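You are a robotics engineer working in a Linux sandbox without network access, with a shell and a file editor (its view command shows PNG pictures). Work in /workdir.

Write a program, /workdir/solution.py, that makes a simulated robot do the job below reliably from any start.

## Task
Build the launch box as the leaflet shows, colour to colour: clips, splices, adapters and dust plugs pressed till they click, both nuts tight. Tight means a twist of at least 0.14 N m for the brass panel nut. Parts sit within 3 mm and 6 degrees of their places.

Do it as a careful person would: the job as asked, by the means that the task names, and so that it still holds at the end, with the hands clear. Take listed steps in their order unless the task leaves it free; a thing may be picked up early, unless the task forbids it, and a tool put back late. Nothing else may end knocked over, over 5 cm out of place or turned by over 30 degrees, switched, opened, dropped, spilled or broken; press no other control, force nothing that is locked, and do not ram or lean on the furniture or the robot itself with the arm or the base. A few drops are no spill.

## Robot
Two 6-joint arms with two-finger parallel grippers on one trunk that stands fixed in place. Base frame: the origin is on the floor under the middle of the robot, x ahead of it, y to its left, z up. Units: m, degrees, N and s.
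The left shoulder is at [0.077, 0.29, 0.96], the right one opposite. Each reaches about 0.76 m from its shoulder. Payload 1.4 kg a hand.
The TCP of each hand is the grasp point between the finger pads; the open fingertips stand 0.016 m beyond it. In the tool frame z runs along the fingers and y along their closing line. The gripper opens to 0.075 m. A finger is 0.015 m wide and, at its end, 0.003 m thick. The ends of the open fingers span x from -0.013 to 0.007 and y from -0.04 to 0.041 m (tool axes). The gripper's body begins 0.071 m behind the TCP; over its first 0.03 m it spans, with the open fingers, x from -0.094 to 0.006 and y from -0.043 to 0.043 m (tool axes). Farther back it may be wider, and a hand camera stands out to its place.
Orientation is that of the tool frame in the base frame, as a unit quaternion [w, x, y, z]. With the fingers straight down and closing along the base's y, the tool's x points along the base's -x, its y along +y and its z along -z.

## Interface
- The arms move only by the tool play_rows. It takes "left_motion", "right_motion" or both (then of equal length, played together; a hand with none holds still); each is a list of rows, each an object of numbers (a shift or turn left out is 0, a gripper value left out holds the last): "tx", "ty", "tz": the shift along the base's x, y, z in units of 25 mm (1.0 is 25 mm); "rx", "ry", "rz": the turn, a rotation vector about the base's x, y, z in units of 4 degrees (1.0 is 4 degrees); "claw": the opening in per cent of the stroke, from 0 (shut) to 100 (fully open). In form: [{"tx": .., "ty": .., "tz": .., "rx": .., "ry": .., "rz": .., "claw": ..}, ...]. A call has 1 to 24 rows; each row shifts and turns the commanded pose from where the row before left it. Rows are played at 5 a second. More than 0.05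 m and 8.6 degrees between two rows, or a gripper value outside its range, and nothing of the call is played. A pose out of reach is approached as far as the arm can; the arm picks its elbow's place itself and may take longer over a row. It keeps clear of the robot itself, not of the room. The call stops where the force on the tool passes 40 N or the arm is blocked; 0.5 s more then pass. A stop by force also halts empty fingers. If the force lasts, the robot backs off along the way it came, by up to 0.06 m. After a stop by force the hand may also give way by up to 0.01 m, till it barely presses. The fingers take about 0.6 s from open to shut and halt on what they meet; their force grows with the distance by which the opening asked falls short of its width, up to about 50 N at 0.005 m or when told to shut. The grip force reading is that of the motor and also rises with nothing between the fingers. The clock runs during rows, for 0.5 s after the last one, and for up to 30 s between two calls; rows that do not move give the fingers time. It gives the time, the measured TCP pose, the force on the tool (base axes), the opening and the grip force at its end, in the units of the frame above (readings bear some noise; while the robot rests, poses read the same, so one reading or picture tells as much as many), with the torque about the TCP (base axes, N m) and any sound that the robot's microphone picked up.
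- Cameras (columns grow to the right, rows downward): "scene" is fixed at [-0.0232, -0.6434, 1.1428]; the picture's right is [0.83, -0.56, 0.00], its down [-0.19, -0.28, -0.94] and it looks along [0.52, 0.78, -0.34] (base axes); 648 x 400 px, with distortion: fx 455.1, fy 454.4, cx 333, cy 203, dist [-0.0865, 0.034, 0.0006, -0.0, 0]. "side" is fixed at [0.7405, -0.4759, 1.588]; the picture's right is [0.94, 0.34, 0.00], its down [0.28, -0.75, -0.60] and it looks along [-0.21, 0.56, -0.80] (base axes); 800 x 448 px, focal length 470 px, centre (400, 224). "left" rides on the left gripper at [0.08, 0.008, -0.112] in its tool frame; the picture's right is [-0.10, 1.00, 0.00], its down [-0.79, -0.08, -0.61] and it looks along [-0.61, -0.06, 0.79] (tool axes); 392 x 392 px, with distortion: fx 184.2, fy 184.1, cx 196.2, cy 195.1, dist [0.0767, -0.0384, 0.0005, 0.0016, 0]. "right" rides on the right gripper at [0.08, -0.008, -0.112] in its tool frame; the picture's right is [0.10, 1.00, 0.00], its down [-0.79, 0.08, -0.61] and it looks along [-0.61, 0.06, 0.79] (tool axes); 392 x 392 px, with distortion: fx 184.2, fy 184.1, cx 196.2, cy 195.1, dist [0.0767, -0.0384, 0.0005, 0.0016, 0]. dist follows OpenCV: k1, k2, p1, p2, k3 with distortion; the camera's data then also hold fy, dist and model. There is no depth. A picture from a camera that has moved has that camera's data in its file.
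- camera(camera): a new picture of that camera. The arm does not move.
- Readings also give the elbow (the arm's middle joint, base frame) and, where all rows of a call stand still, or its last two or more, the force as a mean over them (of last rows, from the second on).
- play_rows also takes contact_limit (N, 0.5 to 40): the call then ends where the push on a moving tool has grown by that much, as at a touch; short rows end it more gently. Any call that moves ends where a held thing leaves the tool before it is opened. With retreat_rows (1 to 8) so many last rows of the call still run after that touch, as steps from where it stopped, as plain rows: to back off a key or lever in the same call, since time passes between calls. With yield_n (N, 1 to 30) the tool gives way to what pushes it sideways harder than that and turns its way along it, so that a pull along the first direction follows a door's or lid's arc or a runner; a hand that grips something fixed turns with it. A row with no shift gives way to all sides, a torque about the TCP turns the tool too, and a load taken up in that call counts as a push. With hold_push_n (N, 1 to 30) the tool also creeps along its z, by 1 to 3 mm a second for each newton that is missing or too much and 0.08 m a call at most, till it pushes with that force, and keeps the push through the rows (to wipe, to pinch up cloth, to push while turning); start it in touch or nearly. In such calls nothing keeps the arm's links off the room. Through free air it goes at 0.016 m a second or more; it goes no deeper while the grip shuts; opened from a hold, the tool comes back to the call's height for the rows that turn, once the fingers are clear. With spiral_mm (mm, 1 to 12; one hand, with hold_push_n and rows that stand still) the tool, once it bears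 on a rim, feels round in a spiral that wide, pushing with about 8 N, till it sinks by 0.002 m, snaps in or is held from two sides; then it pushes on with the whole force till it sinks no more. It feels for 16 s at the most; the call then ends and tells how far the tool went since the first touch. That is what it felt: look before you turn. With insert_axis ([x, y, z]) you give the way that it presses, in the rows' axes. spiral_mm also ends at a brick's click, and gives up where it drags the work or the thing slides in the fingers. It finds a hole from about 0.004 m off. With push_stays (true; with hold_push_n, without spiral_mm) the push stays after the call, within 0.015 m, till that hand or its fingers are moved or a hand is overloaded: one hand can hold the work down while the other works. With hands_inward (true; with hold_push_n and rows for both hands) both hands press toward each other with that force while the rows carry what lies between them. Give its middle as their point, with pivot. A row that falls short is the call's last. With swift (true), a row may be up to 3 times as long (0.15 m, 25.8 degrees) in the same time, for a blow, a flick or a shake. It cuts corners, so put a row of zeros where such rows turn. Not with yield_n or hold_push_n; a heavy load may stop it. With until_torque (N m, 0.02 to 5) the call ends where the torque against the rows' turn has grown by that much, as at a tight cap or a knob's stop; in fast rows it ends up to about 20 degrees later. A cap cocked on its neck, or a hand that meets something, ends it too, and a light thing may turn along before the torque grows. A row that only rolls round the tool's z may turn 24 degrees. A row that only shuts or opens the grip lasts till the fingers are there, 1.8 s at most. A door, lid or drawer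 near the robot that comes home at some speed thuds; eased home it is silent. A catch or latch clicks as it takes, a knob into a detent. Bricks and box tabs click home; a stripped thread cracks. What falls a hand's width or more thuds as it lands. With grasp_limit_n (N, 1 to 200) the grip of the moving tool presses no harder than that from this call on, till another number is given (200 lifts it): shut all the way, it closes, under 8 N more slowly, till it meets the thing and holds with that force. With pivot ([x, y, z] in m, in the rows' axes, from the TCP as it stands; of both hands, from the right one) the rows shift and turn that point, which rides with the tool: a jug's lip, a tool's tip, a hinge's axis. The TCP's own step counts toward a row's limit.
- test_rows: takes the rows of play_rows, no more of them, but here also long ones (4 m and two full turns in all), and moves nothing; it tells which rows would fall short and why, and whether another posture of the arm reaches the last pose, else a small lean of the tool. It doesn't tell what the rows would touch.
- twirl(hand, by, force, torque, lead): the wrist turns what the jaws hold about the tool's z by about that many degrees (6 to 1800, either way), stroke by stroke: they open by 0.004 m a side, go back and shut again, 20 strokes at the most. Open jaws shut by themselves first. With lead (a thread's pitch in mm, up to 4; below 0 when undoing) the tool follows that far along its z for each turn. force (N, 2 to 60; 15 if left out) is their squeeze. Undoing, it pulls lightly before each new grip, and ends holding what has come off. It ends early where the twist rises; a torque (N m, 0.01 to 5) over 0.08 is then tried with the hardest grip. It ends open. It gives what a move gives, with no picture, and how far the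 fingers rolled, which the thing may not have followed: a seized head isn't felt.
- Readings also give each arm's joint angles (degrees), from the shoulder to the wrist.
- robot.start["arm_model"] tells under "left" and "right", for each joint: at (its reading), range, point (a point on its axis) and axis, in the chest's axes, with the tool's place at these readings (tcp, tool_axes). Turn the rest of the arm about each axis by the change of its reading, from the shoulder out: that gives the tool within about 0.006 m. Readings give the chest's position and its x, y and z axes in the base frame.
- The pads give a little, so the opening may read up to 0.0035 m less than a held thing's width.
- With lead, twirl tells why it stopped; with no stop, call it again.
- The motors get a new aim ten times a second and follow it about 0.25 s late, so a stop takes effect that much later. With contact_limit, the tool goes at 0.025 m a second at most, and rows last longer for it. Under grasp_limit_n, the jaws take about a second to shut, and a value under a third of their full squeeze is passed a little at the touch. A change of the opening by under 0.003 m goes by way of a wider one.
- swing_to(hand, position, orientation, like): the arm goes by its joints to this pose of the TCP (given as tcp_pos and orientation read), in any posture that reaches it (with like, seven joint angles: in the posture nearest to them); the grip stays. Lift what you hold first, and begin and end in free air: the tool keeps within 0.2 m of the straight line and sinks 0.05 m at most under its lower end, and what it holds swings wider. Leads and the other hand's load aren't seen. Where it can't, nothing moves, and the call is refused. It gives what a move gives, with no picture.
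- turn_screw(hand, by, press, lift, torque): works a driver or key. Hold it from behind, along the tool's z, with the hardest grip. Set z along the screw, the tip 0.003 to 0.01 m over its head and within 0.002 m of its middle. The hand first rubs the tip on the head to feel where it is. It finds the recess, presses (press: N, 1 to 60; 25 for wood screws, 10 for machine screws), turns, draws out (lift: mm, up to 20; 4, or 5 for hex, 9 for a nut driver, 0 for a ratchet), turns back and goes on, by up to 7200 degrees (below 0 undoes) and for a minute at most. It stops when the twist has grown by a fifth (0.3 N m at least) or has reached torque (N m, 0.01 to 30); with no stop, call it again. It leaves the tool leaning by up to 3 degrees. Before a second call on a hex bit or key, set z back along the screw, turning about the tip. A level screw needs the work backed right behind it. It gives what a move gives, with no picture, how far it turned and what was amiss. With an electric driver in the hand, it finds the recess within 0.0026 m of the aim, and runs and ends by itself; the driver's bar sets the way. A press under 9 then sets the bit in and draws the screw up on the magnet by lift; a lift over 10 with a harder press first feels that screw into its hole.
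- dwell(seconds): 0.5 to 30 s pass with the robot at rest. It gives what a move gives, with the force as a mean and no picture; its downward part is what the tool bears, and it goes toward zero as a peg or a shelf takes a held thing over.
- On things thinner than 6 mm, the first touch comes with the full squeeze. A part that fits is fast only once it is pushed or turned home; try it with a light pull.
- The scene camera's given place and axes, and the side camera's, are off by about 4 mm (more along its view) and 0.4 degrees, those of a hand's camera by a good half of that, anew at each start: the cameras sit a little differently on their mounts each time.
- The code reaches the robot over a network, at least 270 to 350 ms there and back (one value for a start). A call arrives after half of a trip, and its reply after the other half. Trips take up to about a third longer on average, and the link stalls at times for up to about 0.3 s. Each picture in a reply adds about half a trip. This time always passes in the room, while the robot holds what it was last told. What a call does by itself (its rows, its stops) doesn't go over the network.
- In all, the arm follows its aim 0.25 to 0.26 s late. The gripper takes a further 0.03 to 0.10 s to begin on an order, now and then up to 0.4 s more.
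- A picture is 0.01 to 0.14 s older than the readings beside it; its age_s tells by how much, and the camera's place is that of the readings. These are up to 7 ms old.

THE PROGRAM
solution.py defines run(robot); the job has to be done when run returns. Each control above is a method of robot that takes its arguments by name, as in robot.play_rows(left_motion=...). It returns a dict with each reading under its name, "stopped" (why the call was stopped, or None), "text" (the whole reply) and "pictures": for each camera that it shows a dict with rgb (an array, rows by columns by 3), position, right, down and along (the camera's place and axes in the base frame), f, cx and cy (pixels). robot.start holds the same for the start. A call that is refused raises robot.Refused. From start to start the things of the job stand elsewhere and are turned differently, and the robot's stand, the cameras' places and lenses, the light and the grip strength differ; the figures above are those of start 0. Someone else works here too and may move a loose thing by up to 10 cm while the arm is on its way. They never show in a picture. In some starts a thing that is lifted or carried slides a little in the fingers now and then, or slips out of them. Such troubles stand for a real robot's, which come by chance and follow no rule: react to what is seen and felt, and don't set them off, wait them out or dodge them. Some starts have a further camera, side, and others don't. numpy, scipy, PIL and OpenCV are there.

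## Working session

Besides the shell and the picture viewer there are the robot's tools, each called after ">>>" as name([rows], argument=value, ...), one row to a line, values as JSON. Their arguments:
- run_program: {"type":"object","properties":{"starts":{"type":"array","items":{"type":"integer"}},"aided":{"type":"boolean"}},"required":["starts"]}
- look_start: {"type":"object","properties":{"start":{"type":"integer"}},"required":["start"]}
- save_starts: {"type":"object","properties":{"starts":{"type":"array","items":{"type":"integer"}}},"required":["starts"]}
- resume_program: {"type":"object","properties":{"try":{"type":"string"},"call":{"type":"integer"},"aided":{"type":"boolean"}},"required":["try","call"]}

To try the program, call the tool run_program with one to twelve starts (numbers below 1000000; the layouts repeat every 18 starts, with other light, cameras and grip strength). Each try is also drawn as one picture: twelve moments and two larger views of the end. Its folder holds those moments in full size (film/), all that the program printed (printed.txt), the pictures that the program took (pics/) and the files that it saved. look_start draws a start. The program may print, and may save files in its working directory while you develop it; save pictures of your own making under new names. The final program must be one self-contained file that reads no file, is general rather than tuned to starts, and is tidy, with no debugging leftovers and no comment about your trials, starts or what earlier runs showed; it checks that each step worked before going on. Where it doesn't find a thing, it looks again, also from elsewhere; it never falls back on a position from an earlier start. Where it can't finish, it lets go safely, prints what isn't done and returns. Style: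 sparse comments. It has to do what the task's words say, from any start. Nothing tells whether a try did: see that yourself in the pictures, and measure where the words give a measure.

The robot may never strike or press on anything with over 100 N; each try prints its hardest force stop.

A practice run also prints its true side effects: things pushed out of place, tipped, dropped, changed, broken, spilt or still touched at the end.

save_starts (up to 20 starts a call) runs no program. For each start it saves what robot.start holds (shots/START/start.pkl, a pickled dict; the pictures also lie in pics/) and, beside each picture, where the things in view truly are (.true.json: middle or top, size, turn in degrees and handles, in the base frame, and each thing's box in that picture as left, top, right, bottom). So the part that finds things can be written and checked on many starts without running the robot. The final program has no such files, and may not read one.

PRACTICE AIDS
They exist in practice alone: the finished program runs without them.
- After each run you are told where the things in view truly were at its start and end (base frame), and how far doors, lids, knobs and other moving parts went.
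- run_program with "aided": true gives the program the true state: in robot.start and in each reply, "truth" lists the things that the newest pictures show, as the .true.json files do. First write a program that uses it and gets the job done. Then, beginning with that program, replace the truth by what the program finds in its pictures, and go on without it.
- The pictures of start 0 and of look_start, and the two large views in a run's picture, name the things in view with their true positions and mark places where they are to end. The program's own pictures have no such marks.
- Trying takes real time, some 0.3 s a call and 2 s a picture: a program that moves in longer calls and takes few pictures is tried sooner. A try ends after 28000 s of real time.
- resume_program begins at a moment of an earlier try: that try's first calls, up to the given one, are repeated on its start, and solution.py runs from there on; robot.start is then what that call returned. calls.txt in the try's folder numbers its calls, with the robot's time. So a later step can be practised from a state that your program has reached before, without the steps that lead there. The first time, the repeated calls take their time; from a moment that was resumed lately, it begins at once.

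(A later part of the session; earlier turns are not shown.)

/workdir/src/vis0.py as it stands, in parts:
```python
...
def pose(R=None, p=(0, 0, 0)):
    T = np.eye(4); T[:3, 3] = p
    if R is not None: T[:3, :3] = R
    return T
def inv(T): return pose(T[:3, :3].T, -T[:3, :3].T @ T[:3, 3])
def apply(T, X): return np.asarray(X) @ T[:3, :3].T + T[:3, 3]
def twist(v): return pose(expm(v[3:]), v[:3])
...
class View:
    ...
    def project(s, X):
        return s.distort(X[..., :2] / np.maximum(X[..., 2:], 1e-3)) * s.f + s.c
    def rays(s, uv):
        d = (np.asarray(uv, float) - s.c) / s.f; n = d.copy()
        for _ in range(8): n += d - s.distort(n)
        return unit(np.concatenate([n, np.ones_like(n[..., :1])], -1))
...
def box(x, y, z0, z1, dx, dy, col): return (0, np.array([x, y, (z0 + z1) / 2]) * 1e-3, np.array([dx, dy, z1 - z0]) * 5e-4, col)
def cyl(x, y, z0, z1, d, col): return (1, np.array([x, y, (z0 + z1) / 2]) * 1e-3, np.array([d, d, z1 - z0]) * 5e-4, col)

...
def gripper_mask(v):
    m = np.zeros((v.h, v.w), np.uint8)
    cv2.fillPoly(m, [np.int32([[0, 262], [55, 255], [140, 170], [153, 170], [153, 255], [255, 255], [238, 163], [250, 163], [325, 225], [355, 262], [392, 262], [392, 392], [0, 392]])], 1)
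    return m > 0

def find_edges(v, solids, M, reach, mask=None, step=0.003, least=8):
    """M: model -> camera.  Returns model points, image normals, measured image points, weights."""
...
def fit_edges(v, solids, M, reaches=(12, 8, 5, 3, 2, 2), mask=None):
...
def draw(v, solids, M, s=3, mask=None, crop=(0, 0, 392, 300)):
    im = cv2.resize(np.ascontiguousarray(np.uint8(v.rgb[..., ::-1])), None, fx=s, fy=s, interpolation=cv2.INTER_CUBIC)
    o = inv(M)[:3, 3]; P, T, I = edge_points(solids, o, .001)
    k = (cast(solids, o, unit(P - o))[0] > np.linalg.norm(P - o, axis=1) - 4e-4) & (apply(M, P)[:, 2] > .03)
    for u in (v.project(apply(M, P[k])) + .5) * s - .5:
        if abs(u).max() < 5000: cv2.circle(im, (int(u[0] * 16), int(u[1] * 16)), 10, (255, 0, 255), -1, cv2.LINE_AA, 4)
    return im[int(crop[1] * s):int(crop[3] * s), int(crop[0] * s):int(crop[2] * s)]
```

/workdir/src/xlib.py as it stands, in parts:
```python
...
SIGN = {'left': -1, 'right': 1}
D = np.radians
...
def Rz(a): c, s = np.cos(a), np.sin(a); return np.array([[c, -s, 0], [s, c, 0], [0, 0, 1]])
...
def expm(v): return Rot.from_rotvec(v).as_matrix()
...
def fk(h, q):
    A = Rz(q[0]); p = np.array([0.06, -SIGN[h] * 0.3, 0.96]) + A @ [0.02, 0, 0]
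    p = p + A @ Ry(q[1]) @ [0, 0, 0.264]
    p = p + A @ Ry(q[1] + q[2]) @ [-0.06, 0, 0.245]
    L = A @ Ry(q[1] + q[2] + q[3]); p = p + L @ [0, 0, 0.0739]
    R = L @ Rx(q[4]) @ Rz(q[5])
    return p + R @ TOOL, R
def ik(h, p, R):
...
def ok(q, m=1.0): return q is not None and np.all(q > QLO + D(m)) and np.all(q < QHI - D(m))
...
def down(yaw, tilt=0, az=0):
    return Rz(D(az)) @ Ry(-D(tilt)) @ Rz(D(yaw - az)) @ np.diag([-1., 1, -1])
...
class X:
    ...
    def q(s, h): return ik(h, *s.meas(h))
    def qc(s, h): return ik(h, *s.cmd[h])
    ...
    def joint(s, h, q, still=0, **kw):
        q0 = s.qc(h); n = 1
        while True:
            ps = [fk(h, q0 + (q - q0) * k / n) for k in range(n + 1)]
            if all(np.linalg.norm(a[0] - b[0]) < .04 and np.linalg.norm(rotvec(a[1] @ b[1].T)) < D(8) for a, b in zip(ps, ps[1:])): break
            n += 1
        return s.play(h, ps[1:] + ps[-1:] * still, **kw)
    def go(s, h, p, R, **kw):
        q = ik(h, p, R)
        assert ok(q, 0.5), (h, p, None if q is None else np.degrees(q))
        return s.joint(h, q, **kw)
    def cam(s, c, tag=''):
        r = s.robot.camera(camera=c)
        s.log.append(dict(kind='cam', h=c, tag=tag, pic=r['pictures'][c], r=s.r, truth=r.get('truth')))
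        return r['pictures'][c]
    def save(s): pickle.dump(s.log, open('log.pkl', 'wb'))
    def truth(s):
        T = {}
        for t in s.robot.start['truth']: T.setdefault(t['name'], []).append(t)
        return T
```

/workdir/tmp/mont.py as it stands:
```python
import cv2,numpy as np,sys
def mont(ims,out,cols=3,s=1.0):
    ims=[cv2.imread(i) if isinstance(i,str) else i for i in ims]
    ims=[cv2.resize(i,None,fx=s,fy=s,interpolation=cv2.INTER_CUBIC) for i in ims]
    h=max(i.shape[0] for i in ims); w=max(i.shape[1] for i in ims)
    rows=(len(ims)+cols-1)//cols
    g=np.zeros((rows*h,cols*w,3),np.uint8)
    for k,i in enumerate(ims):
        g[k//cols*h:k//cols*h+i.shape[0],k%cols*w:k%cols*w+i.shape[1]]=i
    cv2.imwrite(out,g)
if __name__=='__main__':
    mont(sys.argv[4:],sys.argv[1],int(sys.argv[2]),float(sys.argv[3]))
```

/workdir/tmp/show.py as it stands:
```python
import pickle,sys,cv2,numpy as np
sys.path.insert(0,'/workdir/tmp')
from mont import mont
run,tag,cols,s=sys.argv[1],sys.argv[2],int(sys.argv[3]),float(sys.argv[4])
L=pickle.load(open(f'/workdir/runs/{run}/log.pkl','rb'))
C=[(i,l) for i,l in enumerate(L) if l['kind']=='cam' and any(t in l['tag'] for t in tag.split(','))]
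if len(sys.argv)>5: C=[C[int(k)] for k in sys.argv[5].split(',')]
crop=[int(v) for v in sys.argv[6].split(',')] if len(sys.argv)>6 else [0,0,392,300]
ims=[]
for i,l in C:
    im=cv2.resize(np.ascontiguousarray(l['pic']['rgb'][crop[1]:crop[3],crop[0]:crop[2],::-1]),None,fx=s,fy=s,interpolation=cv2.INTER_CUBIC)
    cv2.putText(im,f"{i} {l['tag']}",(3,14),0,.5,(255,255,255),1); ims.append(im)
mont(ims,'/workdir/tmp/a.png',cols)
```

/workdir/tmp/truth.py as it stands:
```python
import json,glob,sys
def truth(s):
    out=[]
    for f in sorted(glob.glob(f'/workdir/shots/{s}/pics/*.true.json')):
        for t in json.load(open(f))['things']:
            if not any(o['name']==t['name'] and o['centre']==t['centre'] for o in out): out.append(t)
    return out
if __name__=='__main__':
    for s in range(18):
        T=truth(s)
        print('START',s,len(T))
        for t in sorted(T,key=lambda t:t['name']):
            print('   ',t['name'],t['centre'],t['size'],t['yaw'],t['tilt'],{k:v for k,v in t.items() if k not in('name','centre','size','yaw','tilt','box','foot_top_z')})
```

View /workdir/tmp/a.png

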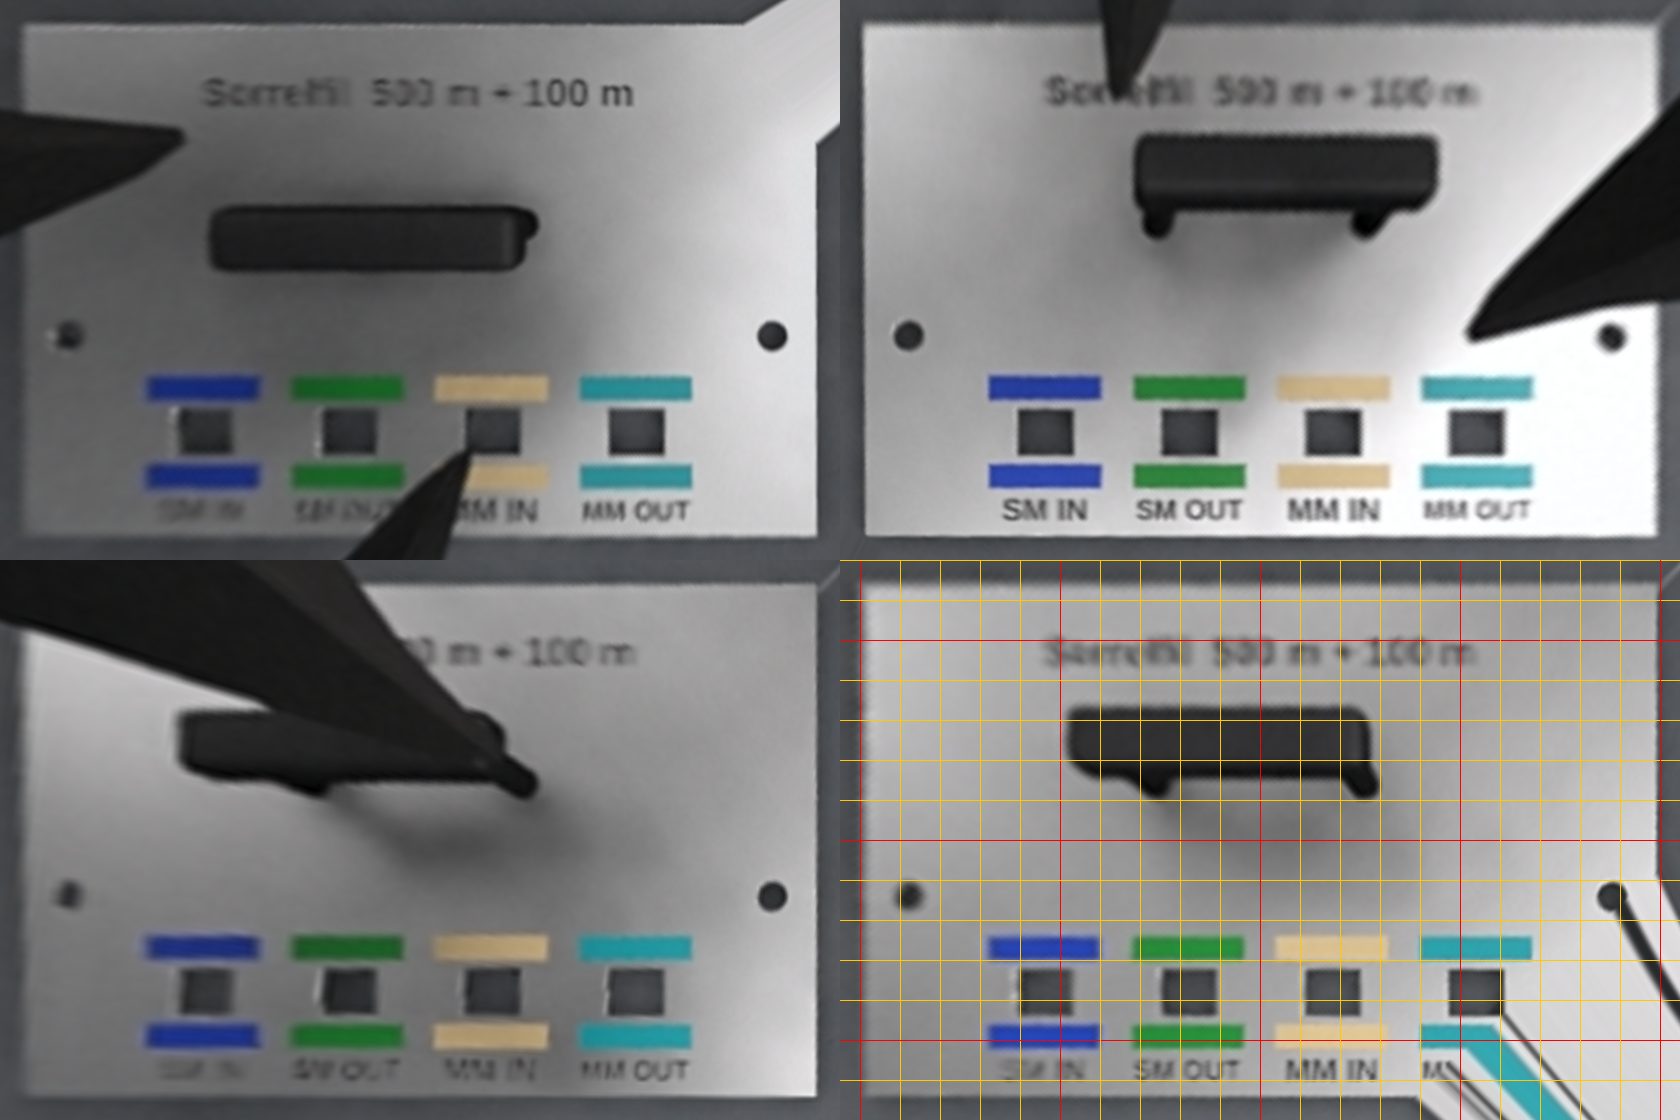

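```bash
cd /workdir; cat > tmp/bundle.py <<'E'
import sys; sys.path.insert(0,'/workdir/src')
from vis0 import *
from mont import mont
def bundle(model,par,free,views,Ms,reaches,masks,step=.002,verbose=True,prior=1e-2,dof=None):
    par=dict(par); n=len(free); dof=dof or list(range(6))
    for reach in reaches:
        S=model(par); C=np.array([s[1] for s in S]); Hh=np.array([s[2] for s in S]); obs=[]
        for v,M,mk in zip(views,Ms,masks):
            P,N,m,w,I=find_edges(v,S,M,reach,mk,step); obs.append(((P-C[I])/Hh[I],N,m,w,I))
        def res(par,M,k,S=None):
            S=S or model(par); C=np.array([s[1] for s in S]); Hh=np.array([s[2] for s in S]); loc,N,m,w,I=obs[k]
            return ((views[k].project(apply(M,C[I]+Hh[I]*loc))-m)*N).sum(1)
        for it in range(4):
            nd=len(dof); H=np.zeros((n+nd*len(views),)*2); g=np.zeros(len(H)); S0=model(par); Sp=[model({**par,f:par[f]+.01}) for f in free]; rs=[]
            for k,M in enumerate(Ms):
                r=res(par,M,k,S0); w=obs[k][3]; W=w/(1+(r/(.15*reach))**2); rs.append(r[w>0])
                J=np.column_stack([(res(par,M,k,s)-r)/.01 for s in Sp]+[(res(par,M@twist(np.eye(6)[e]*1e-5),k,S0)-r)/1e-5 for e in dof])
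                ix=np.r_[np.arange(n),n+nd*k+np.arange(nd)]; H[np.ix_(ix,ix)]+=J.T@(J*W[:,None]); g[ix]+=J.T@(W*r)
            H+=np.diag([prior]*n+[([1e4]*3+[1e2]*3)[e] for e in dof]*len(views)); d=-np.linalg.solve(H,g)
            for i,f in enumerate(free): par[f]+=d[i]
            for k in range(len(Ms)):
                e=np.zeros(6); e[dof]=d[n+nd*k:n+nd*k+nd]; Ms[k]=Ms[k]@twist(e)
    sd=np.sqrt(np.diag(np.linalg.inv(H)))*.2
    if verbose:
        print({f:(round(float(par[f]),2),round(float(sd[i]),2)) for i,f in enumerate(free)}); print('med res',[round(float(np.median(abs(r))),2) for r in rs])
    return par,Ms
def panel(p):
    t=p['t']
    S=[box(0,0,0,t,198,128,'alu')]
    for x,c in zip((-1.5,-.5,.5,1.5),('blue','green','beige','teal')):
        x*=p['pitch']
        S+=[box(x,p['py'],t,t+.02,p['cw'],p['ch'],'hole')]+[box(x,p['py']+s*p['by'],t,t+.02,p['bw'],p['bh'],c) for s in(-1,1)]
    for s in(-1,1): S+=[cyl(s*p['hx'],p['hy'],t,t+.02,p['hd'],'hole'),cyl(s*p['px'],p['gy'],t,p['g0'],p['pd'],'black')]
    return S+[box(0,p['gy'],p['g0'],p['g1'],p['gl'],p['gw'],'black')]
PP=dict(t=2,pitch=36,py=-38,cw=13.8,ch=11.6,by=11,bw=28,bh=6,hx=88,hy=-14,hd=7.5,px=26,gy=14,g0=21,g1=29,pd=8,gl=64,gw=12)
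E
cat > tmp/t6.py <<'E'
from bundle import *
V=[];Ms=[]
for run in('004_start0','004_start11'):
  L=pickle.load(open(f'/workdir/runs/{run}/log.pkl','rb'))
  for l in L:
    if l['kind']=='cam' and l['tag']=='panel':
        v=View(l['pic']); t=[t for t in l['truth'] if 'port' in t['name']][0]
        W=pose(Rz(D(t['yaw'])),[*t['centre'][:2],.74])
        M,info=fit_edges(v,panel(PP),inv(v.T)@W,mask=gripper_mask(v)); 
        if np.median(abs(info[4][info[3]>0]))<.3: V.append(v);Ms.append(M)
par,Ms=bundle(panel,PP,list(PP),V,Ms,(3,2,2,1.5),[gripper_mask(v) for v in V])
L=pickle.load(open('/workdir/runs/004_start0/log.pkl','rb'))
for i in (53,55,61,59):
    v=View(L[i]['pic']); W=pose(Rz(D(-80)),[.587,.083,.74]); M=inv(v.T)@W
    S=[box(0,0,0,52,206,136,'black')]
    hsv=cv2.cvtColor(np.uint8(v.rgb),cv2.COLOR_RGB2HSV)
    for name,m,z in(('col',(hsv[...,1]>150)&(hsv[...,2]>100),4),('white',(hsv[...,1]<40)&(hsv[...,2]>140),18)):
        n,lab,st,cen=cv2.connectedComponentsWithStats(np.uint8(m))
        for k in range(1,n):
            if 25<st[k,4]<1500:
                Mi=inv(M); d=Mi[:3,:3]@v.rays(cen[k]); X=(Mi[:3,3]+d*(z*1e-3-Mi[2,3])/d[2])*1e3
                if abs(X[0])<120 and abs(X[1])<70: print(i,name,X.round(0),st[k,4])
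E
cd tmp; python3 t6.py; python3 show.py 004_start0 case 2 4 0,7 40,0,280,170; python3 - <<'E'
import pickle,cv2,numpy as np
from mont import mont
L=pickle.load(open('/workdir/runs/004_start0/log.pkl','rb'))
def c(i,x0,y0,x1,y1): 
    im=L[i]['pic']['rgb'][y0:y1,x0:x1,::-1]; im=np.uint8(255*(im/255.)**.7)
    return cv2.resize(im,None,fx=7,fy=7,interpolation=cv2.INTER_CUBIC)
mont([c(53,195,10,345,130),c(65,10,20,160,140),c(69,200,10,350,130),c(57,20,10,170,130)],'a.png',2,0.85)
E
```

```text
{'t': (0.08, 0.55), 'pitch': (36.0, 0.01), 'py': (-37.98, 0.01), 'cw': (13.96, 0.03), 'ch': (11.62, 0.02), 'by': (11.02, 0.01), 'bw': (27.91, 0.03), 'bh': (5.93, 0.01), 'hx': (87.98, 0.02), 'hy': (-13.97, 0.03), 'hd': (7.22, 0.03), 'px': (26.02, 0.02), 'gy': (14.07, 0.02), 'g0': (18.08, 0.56), 'g1': (24.4, 0.56), 'pd': (7.56, 0.04), 'gl': (65.06, 0.06), 'gw': (13.34, 0.05)}
med res [0.08, 0.08, 0.08, 0.09, 0.07, 0.12, 0.12, 0.22, 0.14, 0.09]
53 col [-47.  24.   4.] 1089
53 col [45. 16.  4.] 794
53 white [-57. -32.  18.] 218
53 white [-23. -38.  18.] 112
53 white [ 15. -38.  18.] 155
53 white [-23. -29.  18.] 48
53 white [ 48. -41.  18.] 115
53 white [-100.   19.   18.] 63
53 white [116.  -1.  18.] 33
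55 col [-47.  25.   4.] 1364
55 col [45. 17.  4.] 714
55 white [-56. -35.  18.] 95
55 white [-61. -30.  18.] 35
55 white [-56. -25.  18.] 60
55 white [-23. -37.  18.] 117
55 white [-96.  24.  18.] 108
55 white [-22. -28.  18.] 49
55 white [ 14. -39.  18.] 85
55 white [ 17. -31.  18.] 32
55 white [ 50. -37.  18.] 32
61 col [-48.  24.   4.] 1025
61 col [42. 16.  4.] 413
59 col [ -3. -67.   4.] 445
59 col [45. 17.  4.] 1010
59 col [-45.  27.   4.] 577
59 white [93. -7. 18.] 38
59 white [ 45. -42.  18.] 55
59 white [ 50. -36.  18.] 67
59 white [ 12. -37.  18.] 91
59 white [-25. -37.  18.] 59
59 white [-61. -27.  18.] 30
```

View /workdir/tmp/a.png

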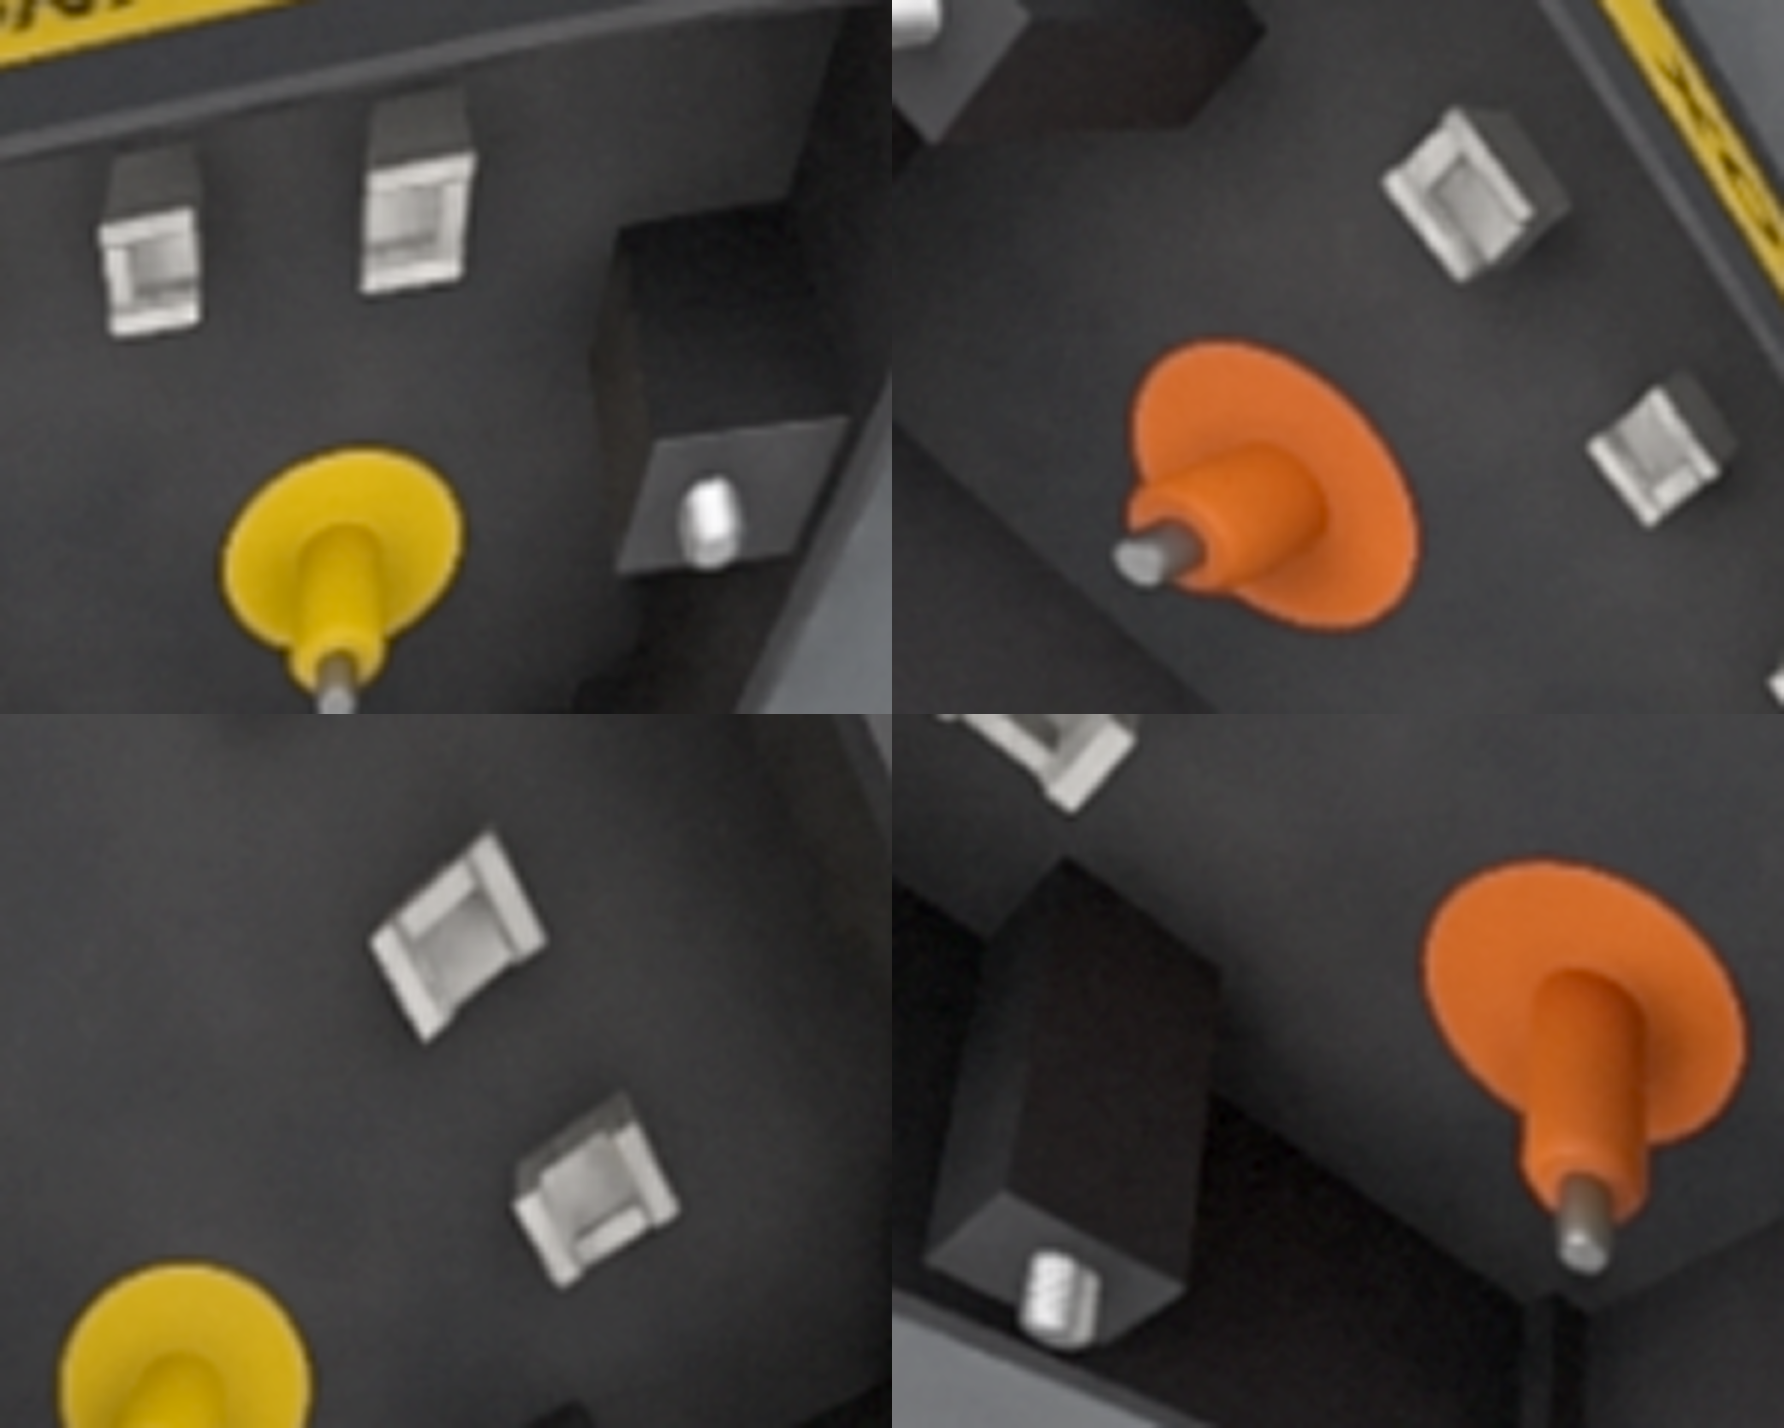

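```bash
cd /workdir; cat >> tmp/bundle.py <<'E'
COL['shade']=(70,68,64)
def case(p):
    H,f,w=p['H'],p['f'],p['w']; Lx,Ly=p['Lx'],p['Ly']
    S=[box(0,0,0,f,Lx,Ly,'black')]
    for s in(-1,1):
        S+=[box(0,s*(Ly-w)/2,0,H,Lx,w,'black'),box(s*(Lx-w)/2,0,0,H,w,Ly,'black')]
        c='yellow' if s<0 else 'orange'; x=s*p['hx']
        S+=[cyl(x,p['hy'],f,p['dz'],p['dd'],c),cyl(x,p['hy'],f,p['sz'],p['sd'],c),cyl(x,p['hy'],f,p['pz'],p['pd'],'steel')]
        S+=[box(s*90,-14,0,p['tz'],20,20,'black'),cyl(s*p['ux'],p['uy'],f,p['uz'],p['ud'],'steel')]
        for e in(-1,1):
            x=s*p['cx']+e*p['cd']
            S+=[box(x,p['cy'],f,p['cf'],p['cl'],p['cw'],'shade'),box(x,p['cy'],p['cf'],p['cf']+.02,p['cl'],p['cw']-1,'white')]
            for g in(-1,1):
                y=p['cy']+g*(p['cw']-2.5)/2
                S+=[box(x,y,f,p['cz'],p['cl'],2.5,'shade'),box(x,y,p['cz'],p['cz']+.02,p['cl'],2.5,'white')]
            xe=x+e*(p['cl']-2.5)/2
            S+=[box(xe,p['cy'],f,p['ce'],2.5,p['cw']-1,'shade'),box(xe,p['cy'],p['ce'],p['ce']+.02,2.5,p['cw']-1,'white')]
    S+=[box(p['lx'],-Ly/2,p['l0'],p['l1'],p['ll'],.05,'yellow')]
    return S
CP=dict(H=50,f=3,w=3,Lx=206,Ly=136,hx=46,hy=21,dz=4,dd=36,sz=30,sd=14,pz=40,pd=6,tz=44,ux=88,uy=-14,uz=58,ud=6,cx=36,cd=17,cy=-36,cf=14,cl=9,cw=12,cz=19,ce=17,lx=0,l0=15,l1=35,ll=110)
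E
cat > tmp/t7.py <<'E'
from bundle import *
V=[];Ms=[]
L=pickle.load(open('/workdir/runs/004_start0/log.pkl','rb'))
for i in (53,55,59,61,63,65,67,69,90,92):
    l=L[i]; v=View(l['pic']); W=pose(Rz(D(-80)),[.587,.083,.74])
    M,info=fit_edges(v,case(CP),inv(v.T)@W,mask=gripper_mask(v),reaches=(14,12,8,6,5,4)); V.append(v);Ms.append(M)
free=[k for k in CP if k not in('w','Lx','Ly','f','tz')]
par,Ms=bundle(case,CP,free,V,Ms,(6,6,5,4,3,3,2,2,2),[gripper_mask(v) for v in V])
mont([draw(v,case(par),M,2.3,crop=(0,0,392,260)) for v,M in list(zip(V,Ms))[:4]],'a.png',2)
pickle.dump(par,open('casepar.pkl','wb'))
E
cd tmp; python3 t7.py
```

```text
{'H': (54.44, 0.04), 'hx': (46.0, 0.02), 'hy': (23.86, 0.03), 'dz': (2.85, 2.0), 'dd': (40.3, 2.0), 'sz': (27.17, 0.08), 'sd': (14.43, 0.04), 'pz': (38.34, 0.06), 'pd': (4.79, 0.04), 'ux': (88.03, 0.03), 'uy': (-15.15, 0.04), 'uz': (58.16, 0.09), 'ud': (3.31, 0.03), 'cx': (36.01, 0.01), 'cd': (16.73, 0.01), 'cy': (-35.95, 0.01), 'cf': (14.25, 0.05), 'cl': (11.68, 0.01), 'cw': (13.36, 0.01), 'cz': (19.55, 0.04), 'ce': (18.15, 0.05), 'lx': (0.18, 0.04), 'l0': (16.47, 0.06), 'l1': (39.41, 0.06), 'll': (110.67, 0.06)}
med res [0.14, 0.16, 0.14, 0.15, 0.11, 0.11, 0.14, 0.19, 0.15, 0.11]
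```

View /workdir/tmp/a.png

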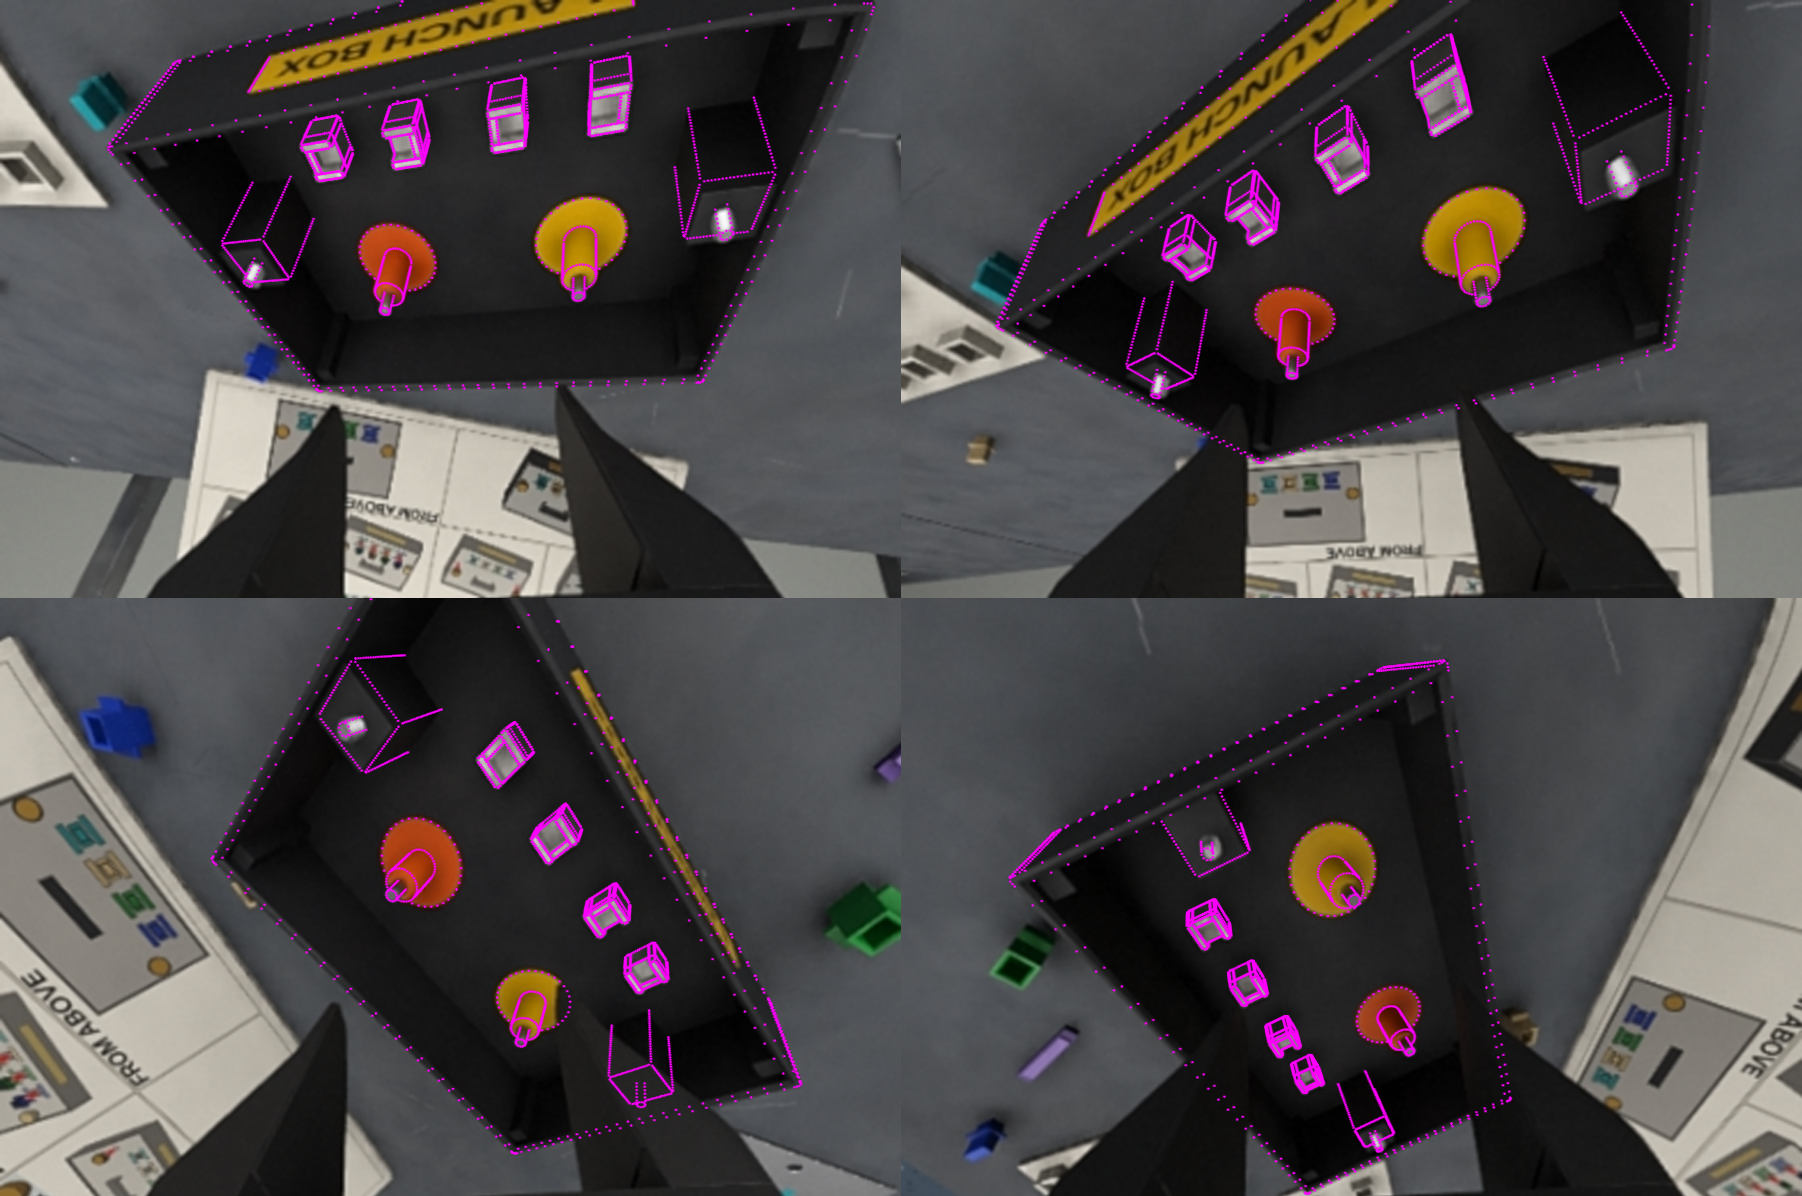

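```bash
cd /workdir
cat > tmp/x3.py <<'E'
KEY=np.array([[0,.04,.016],[0,-.04,.016],[.1,0,-.1],[-.094,.045,-.071],[-.094,-.045,-.071],[-.05,0,-.2]])
def clear(h,q,z=.835):
    p,R=fk(h,q); K=KEY@R.T+p
    return K[:,2].min()>z and K[:,0].max()<.68
def run(robot):
    x=X(robot); T=x.truth(); t0=time.time(); rng=np.random.default_rng(1)
    try:
        c=np.array(T['launch case'][0]['centre'])
        park={'left':([.25,.55,.95],down(40)),'right':([.25,-.55,.95],down(-40))}
        for h in SIGN: x.go(h,*park[h])
        for h in SIGN:
            n=0
            while n<26:
                p=np.array([rng.uniform(.3,.65),c[1]+rng.uniform(-.25,.25),rng.uniform(.85,.98)])
                R=expm(D(rng.normal(0,22,3))*[1,1,0])@down(rng.uniform(-180,180)); q=ik(h,p,R)
                if not ok(q,6) or q[2]<D(30): continue
                e=R.T@(c-p)-[.08,0,-.112]; X_=np.array([[0,1,0],[-.79,0,-.61],[-.61,0,.79]])@e
                if not(X_[2]>.1 and abs(X_[0]/X_[2])<.6 and -.7<X_[1]/X_[2]<-.1 and np.linalg.norm(e)<.33): continue
                q0=x.qc(h)
                if not all(clear(h,q0+(q-q0)*k/12) for k in range(1,13)): continue
                x.joint(h,q,still=1); x.cam(h,'cal'); n+=1
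                if n%5==0:
                    d=D(rng.choice([-2.5,2.5],6))*[1,.6,.6,1,1,1]
                    x.joint(h,q+d); x.joint(h,q,still=1); x.cam(h,'cal2')
            x.go(h,*park[h])
        if abs(c[0]-.587)<.002:
            x.go('right',[.36,-.1,.88],down(0))
            Rl=down(-90,75,-90)
            for pl in ([.36,.07,.95],):
                x.go('left',np.array(pl),Rl); x.cam('left','hand')
            for claw in (100,0):
                x.go('right',[.36,-.1,.88],down(0),claw=claw,still=4); x.cam('left','hand')
                x.go('right',[.36,-.1,.88],down(90)); x.cam('left','hand')
            x.go('left',*park['left'])
        for claw in (0,10,25,50,75,100):
            x.go('right',[.40,-.3,.82],down(0),claw=claw,still=4); x.cam('right','claw'); print(claw,x.r['right_grip_width'])
    finally:
        x.save(); print('real',time.time()-t0)
E
cat src/xlib.py tmp/x3.py > solution.py; cd tmp; python3 -c "
import sys; sys.path.insert(0,'../src')
from xlib import *
print(np.degrees(ik('left',np.array([.36,.07,.95]),down(-90,75,-90))))
print(np.degrees(ik('left',np.array([.25,.55,.95]),down(40))))
print(np.degrees(ik('right',np.array([.36,-.1,.88]),down(90))))
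from truth import truth
for s in range(18):
    print(s,[(t['name'].split()[-1],round(min(np.hypot(t['centre'][0]-.06,t['centre'][1]-y) for y in(.3,-.3)),3)) for t in truth(s) if min(np.hypot(t['centre'][0]-.06,t['centre'][1]-y) for y in(.3,-.3))>.63])
"
```

```text
[-1.50658779e+01  5.57032458e+00  1.30324813e+02 -2.47479613e-02
  6.88635997e+01  4.38756228e+01]
[51.20488277 18.91276461 89.29264535 71.79459004 -0.         11.20488277]
[ 39.12260739  28.27181572  92.14717685  59.58100744  -0.
 -50.87739261]
0 [('adapter', np.float64(0.686)), ('adapter', np.float64(0.704))]
1 [('nut', np.float64(0.64)), ('adapter', np.float64(0.675))]
2 []
3 [('plug', np.float64(0.632))]
4 [('plug', np.float64(0.641))]
5 [('adapter', np.float64(0.65))]
6 [('clip', np.float64(0.653)), ('splice', np.float64(0.644)), ('adapter', np.float64(0.662))]
7 [('plug', np.float64(0.664))]
8 []
9 [('panel', np.float64(0.706)), ('clip', np.float64(0.644)), ('splice', np.float64(0.638)), ('plug', np.float64(0.705)), ('adapter', np.float64(0.638)), ('plug', np.float64(0.729))]
10 [('adapter', np.float64(0.637))]
11 [('clip', np.float64(0.692)), ('adapter', np.float64(0.66)), ('adapter', np.float64(0.656)), ('plug', np.float64(0.663))]
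12 []
13 []
14 [('splice', np.float64(0.684)), ('plug', np.float64(0.655)), ('plug', np.float64(0.644))]
15 [('nut', np.float64(0.632))]
16 [('nut', np.float64(0.681))]
17 []
```

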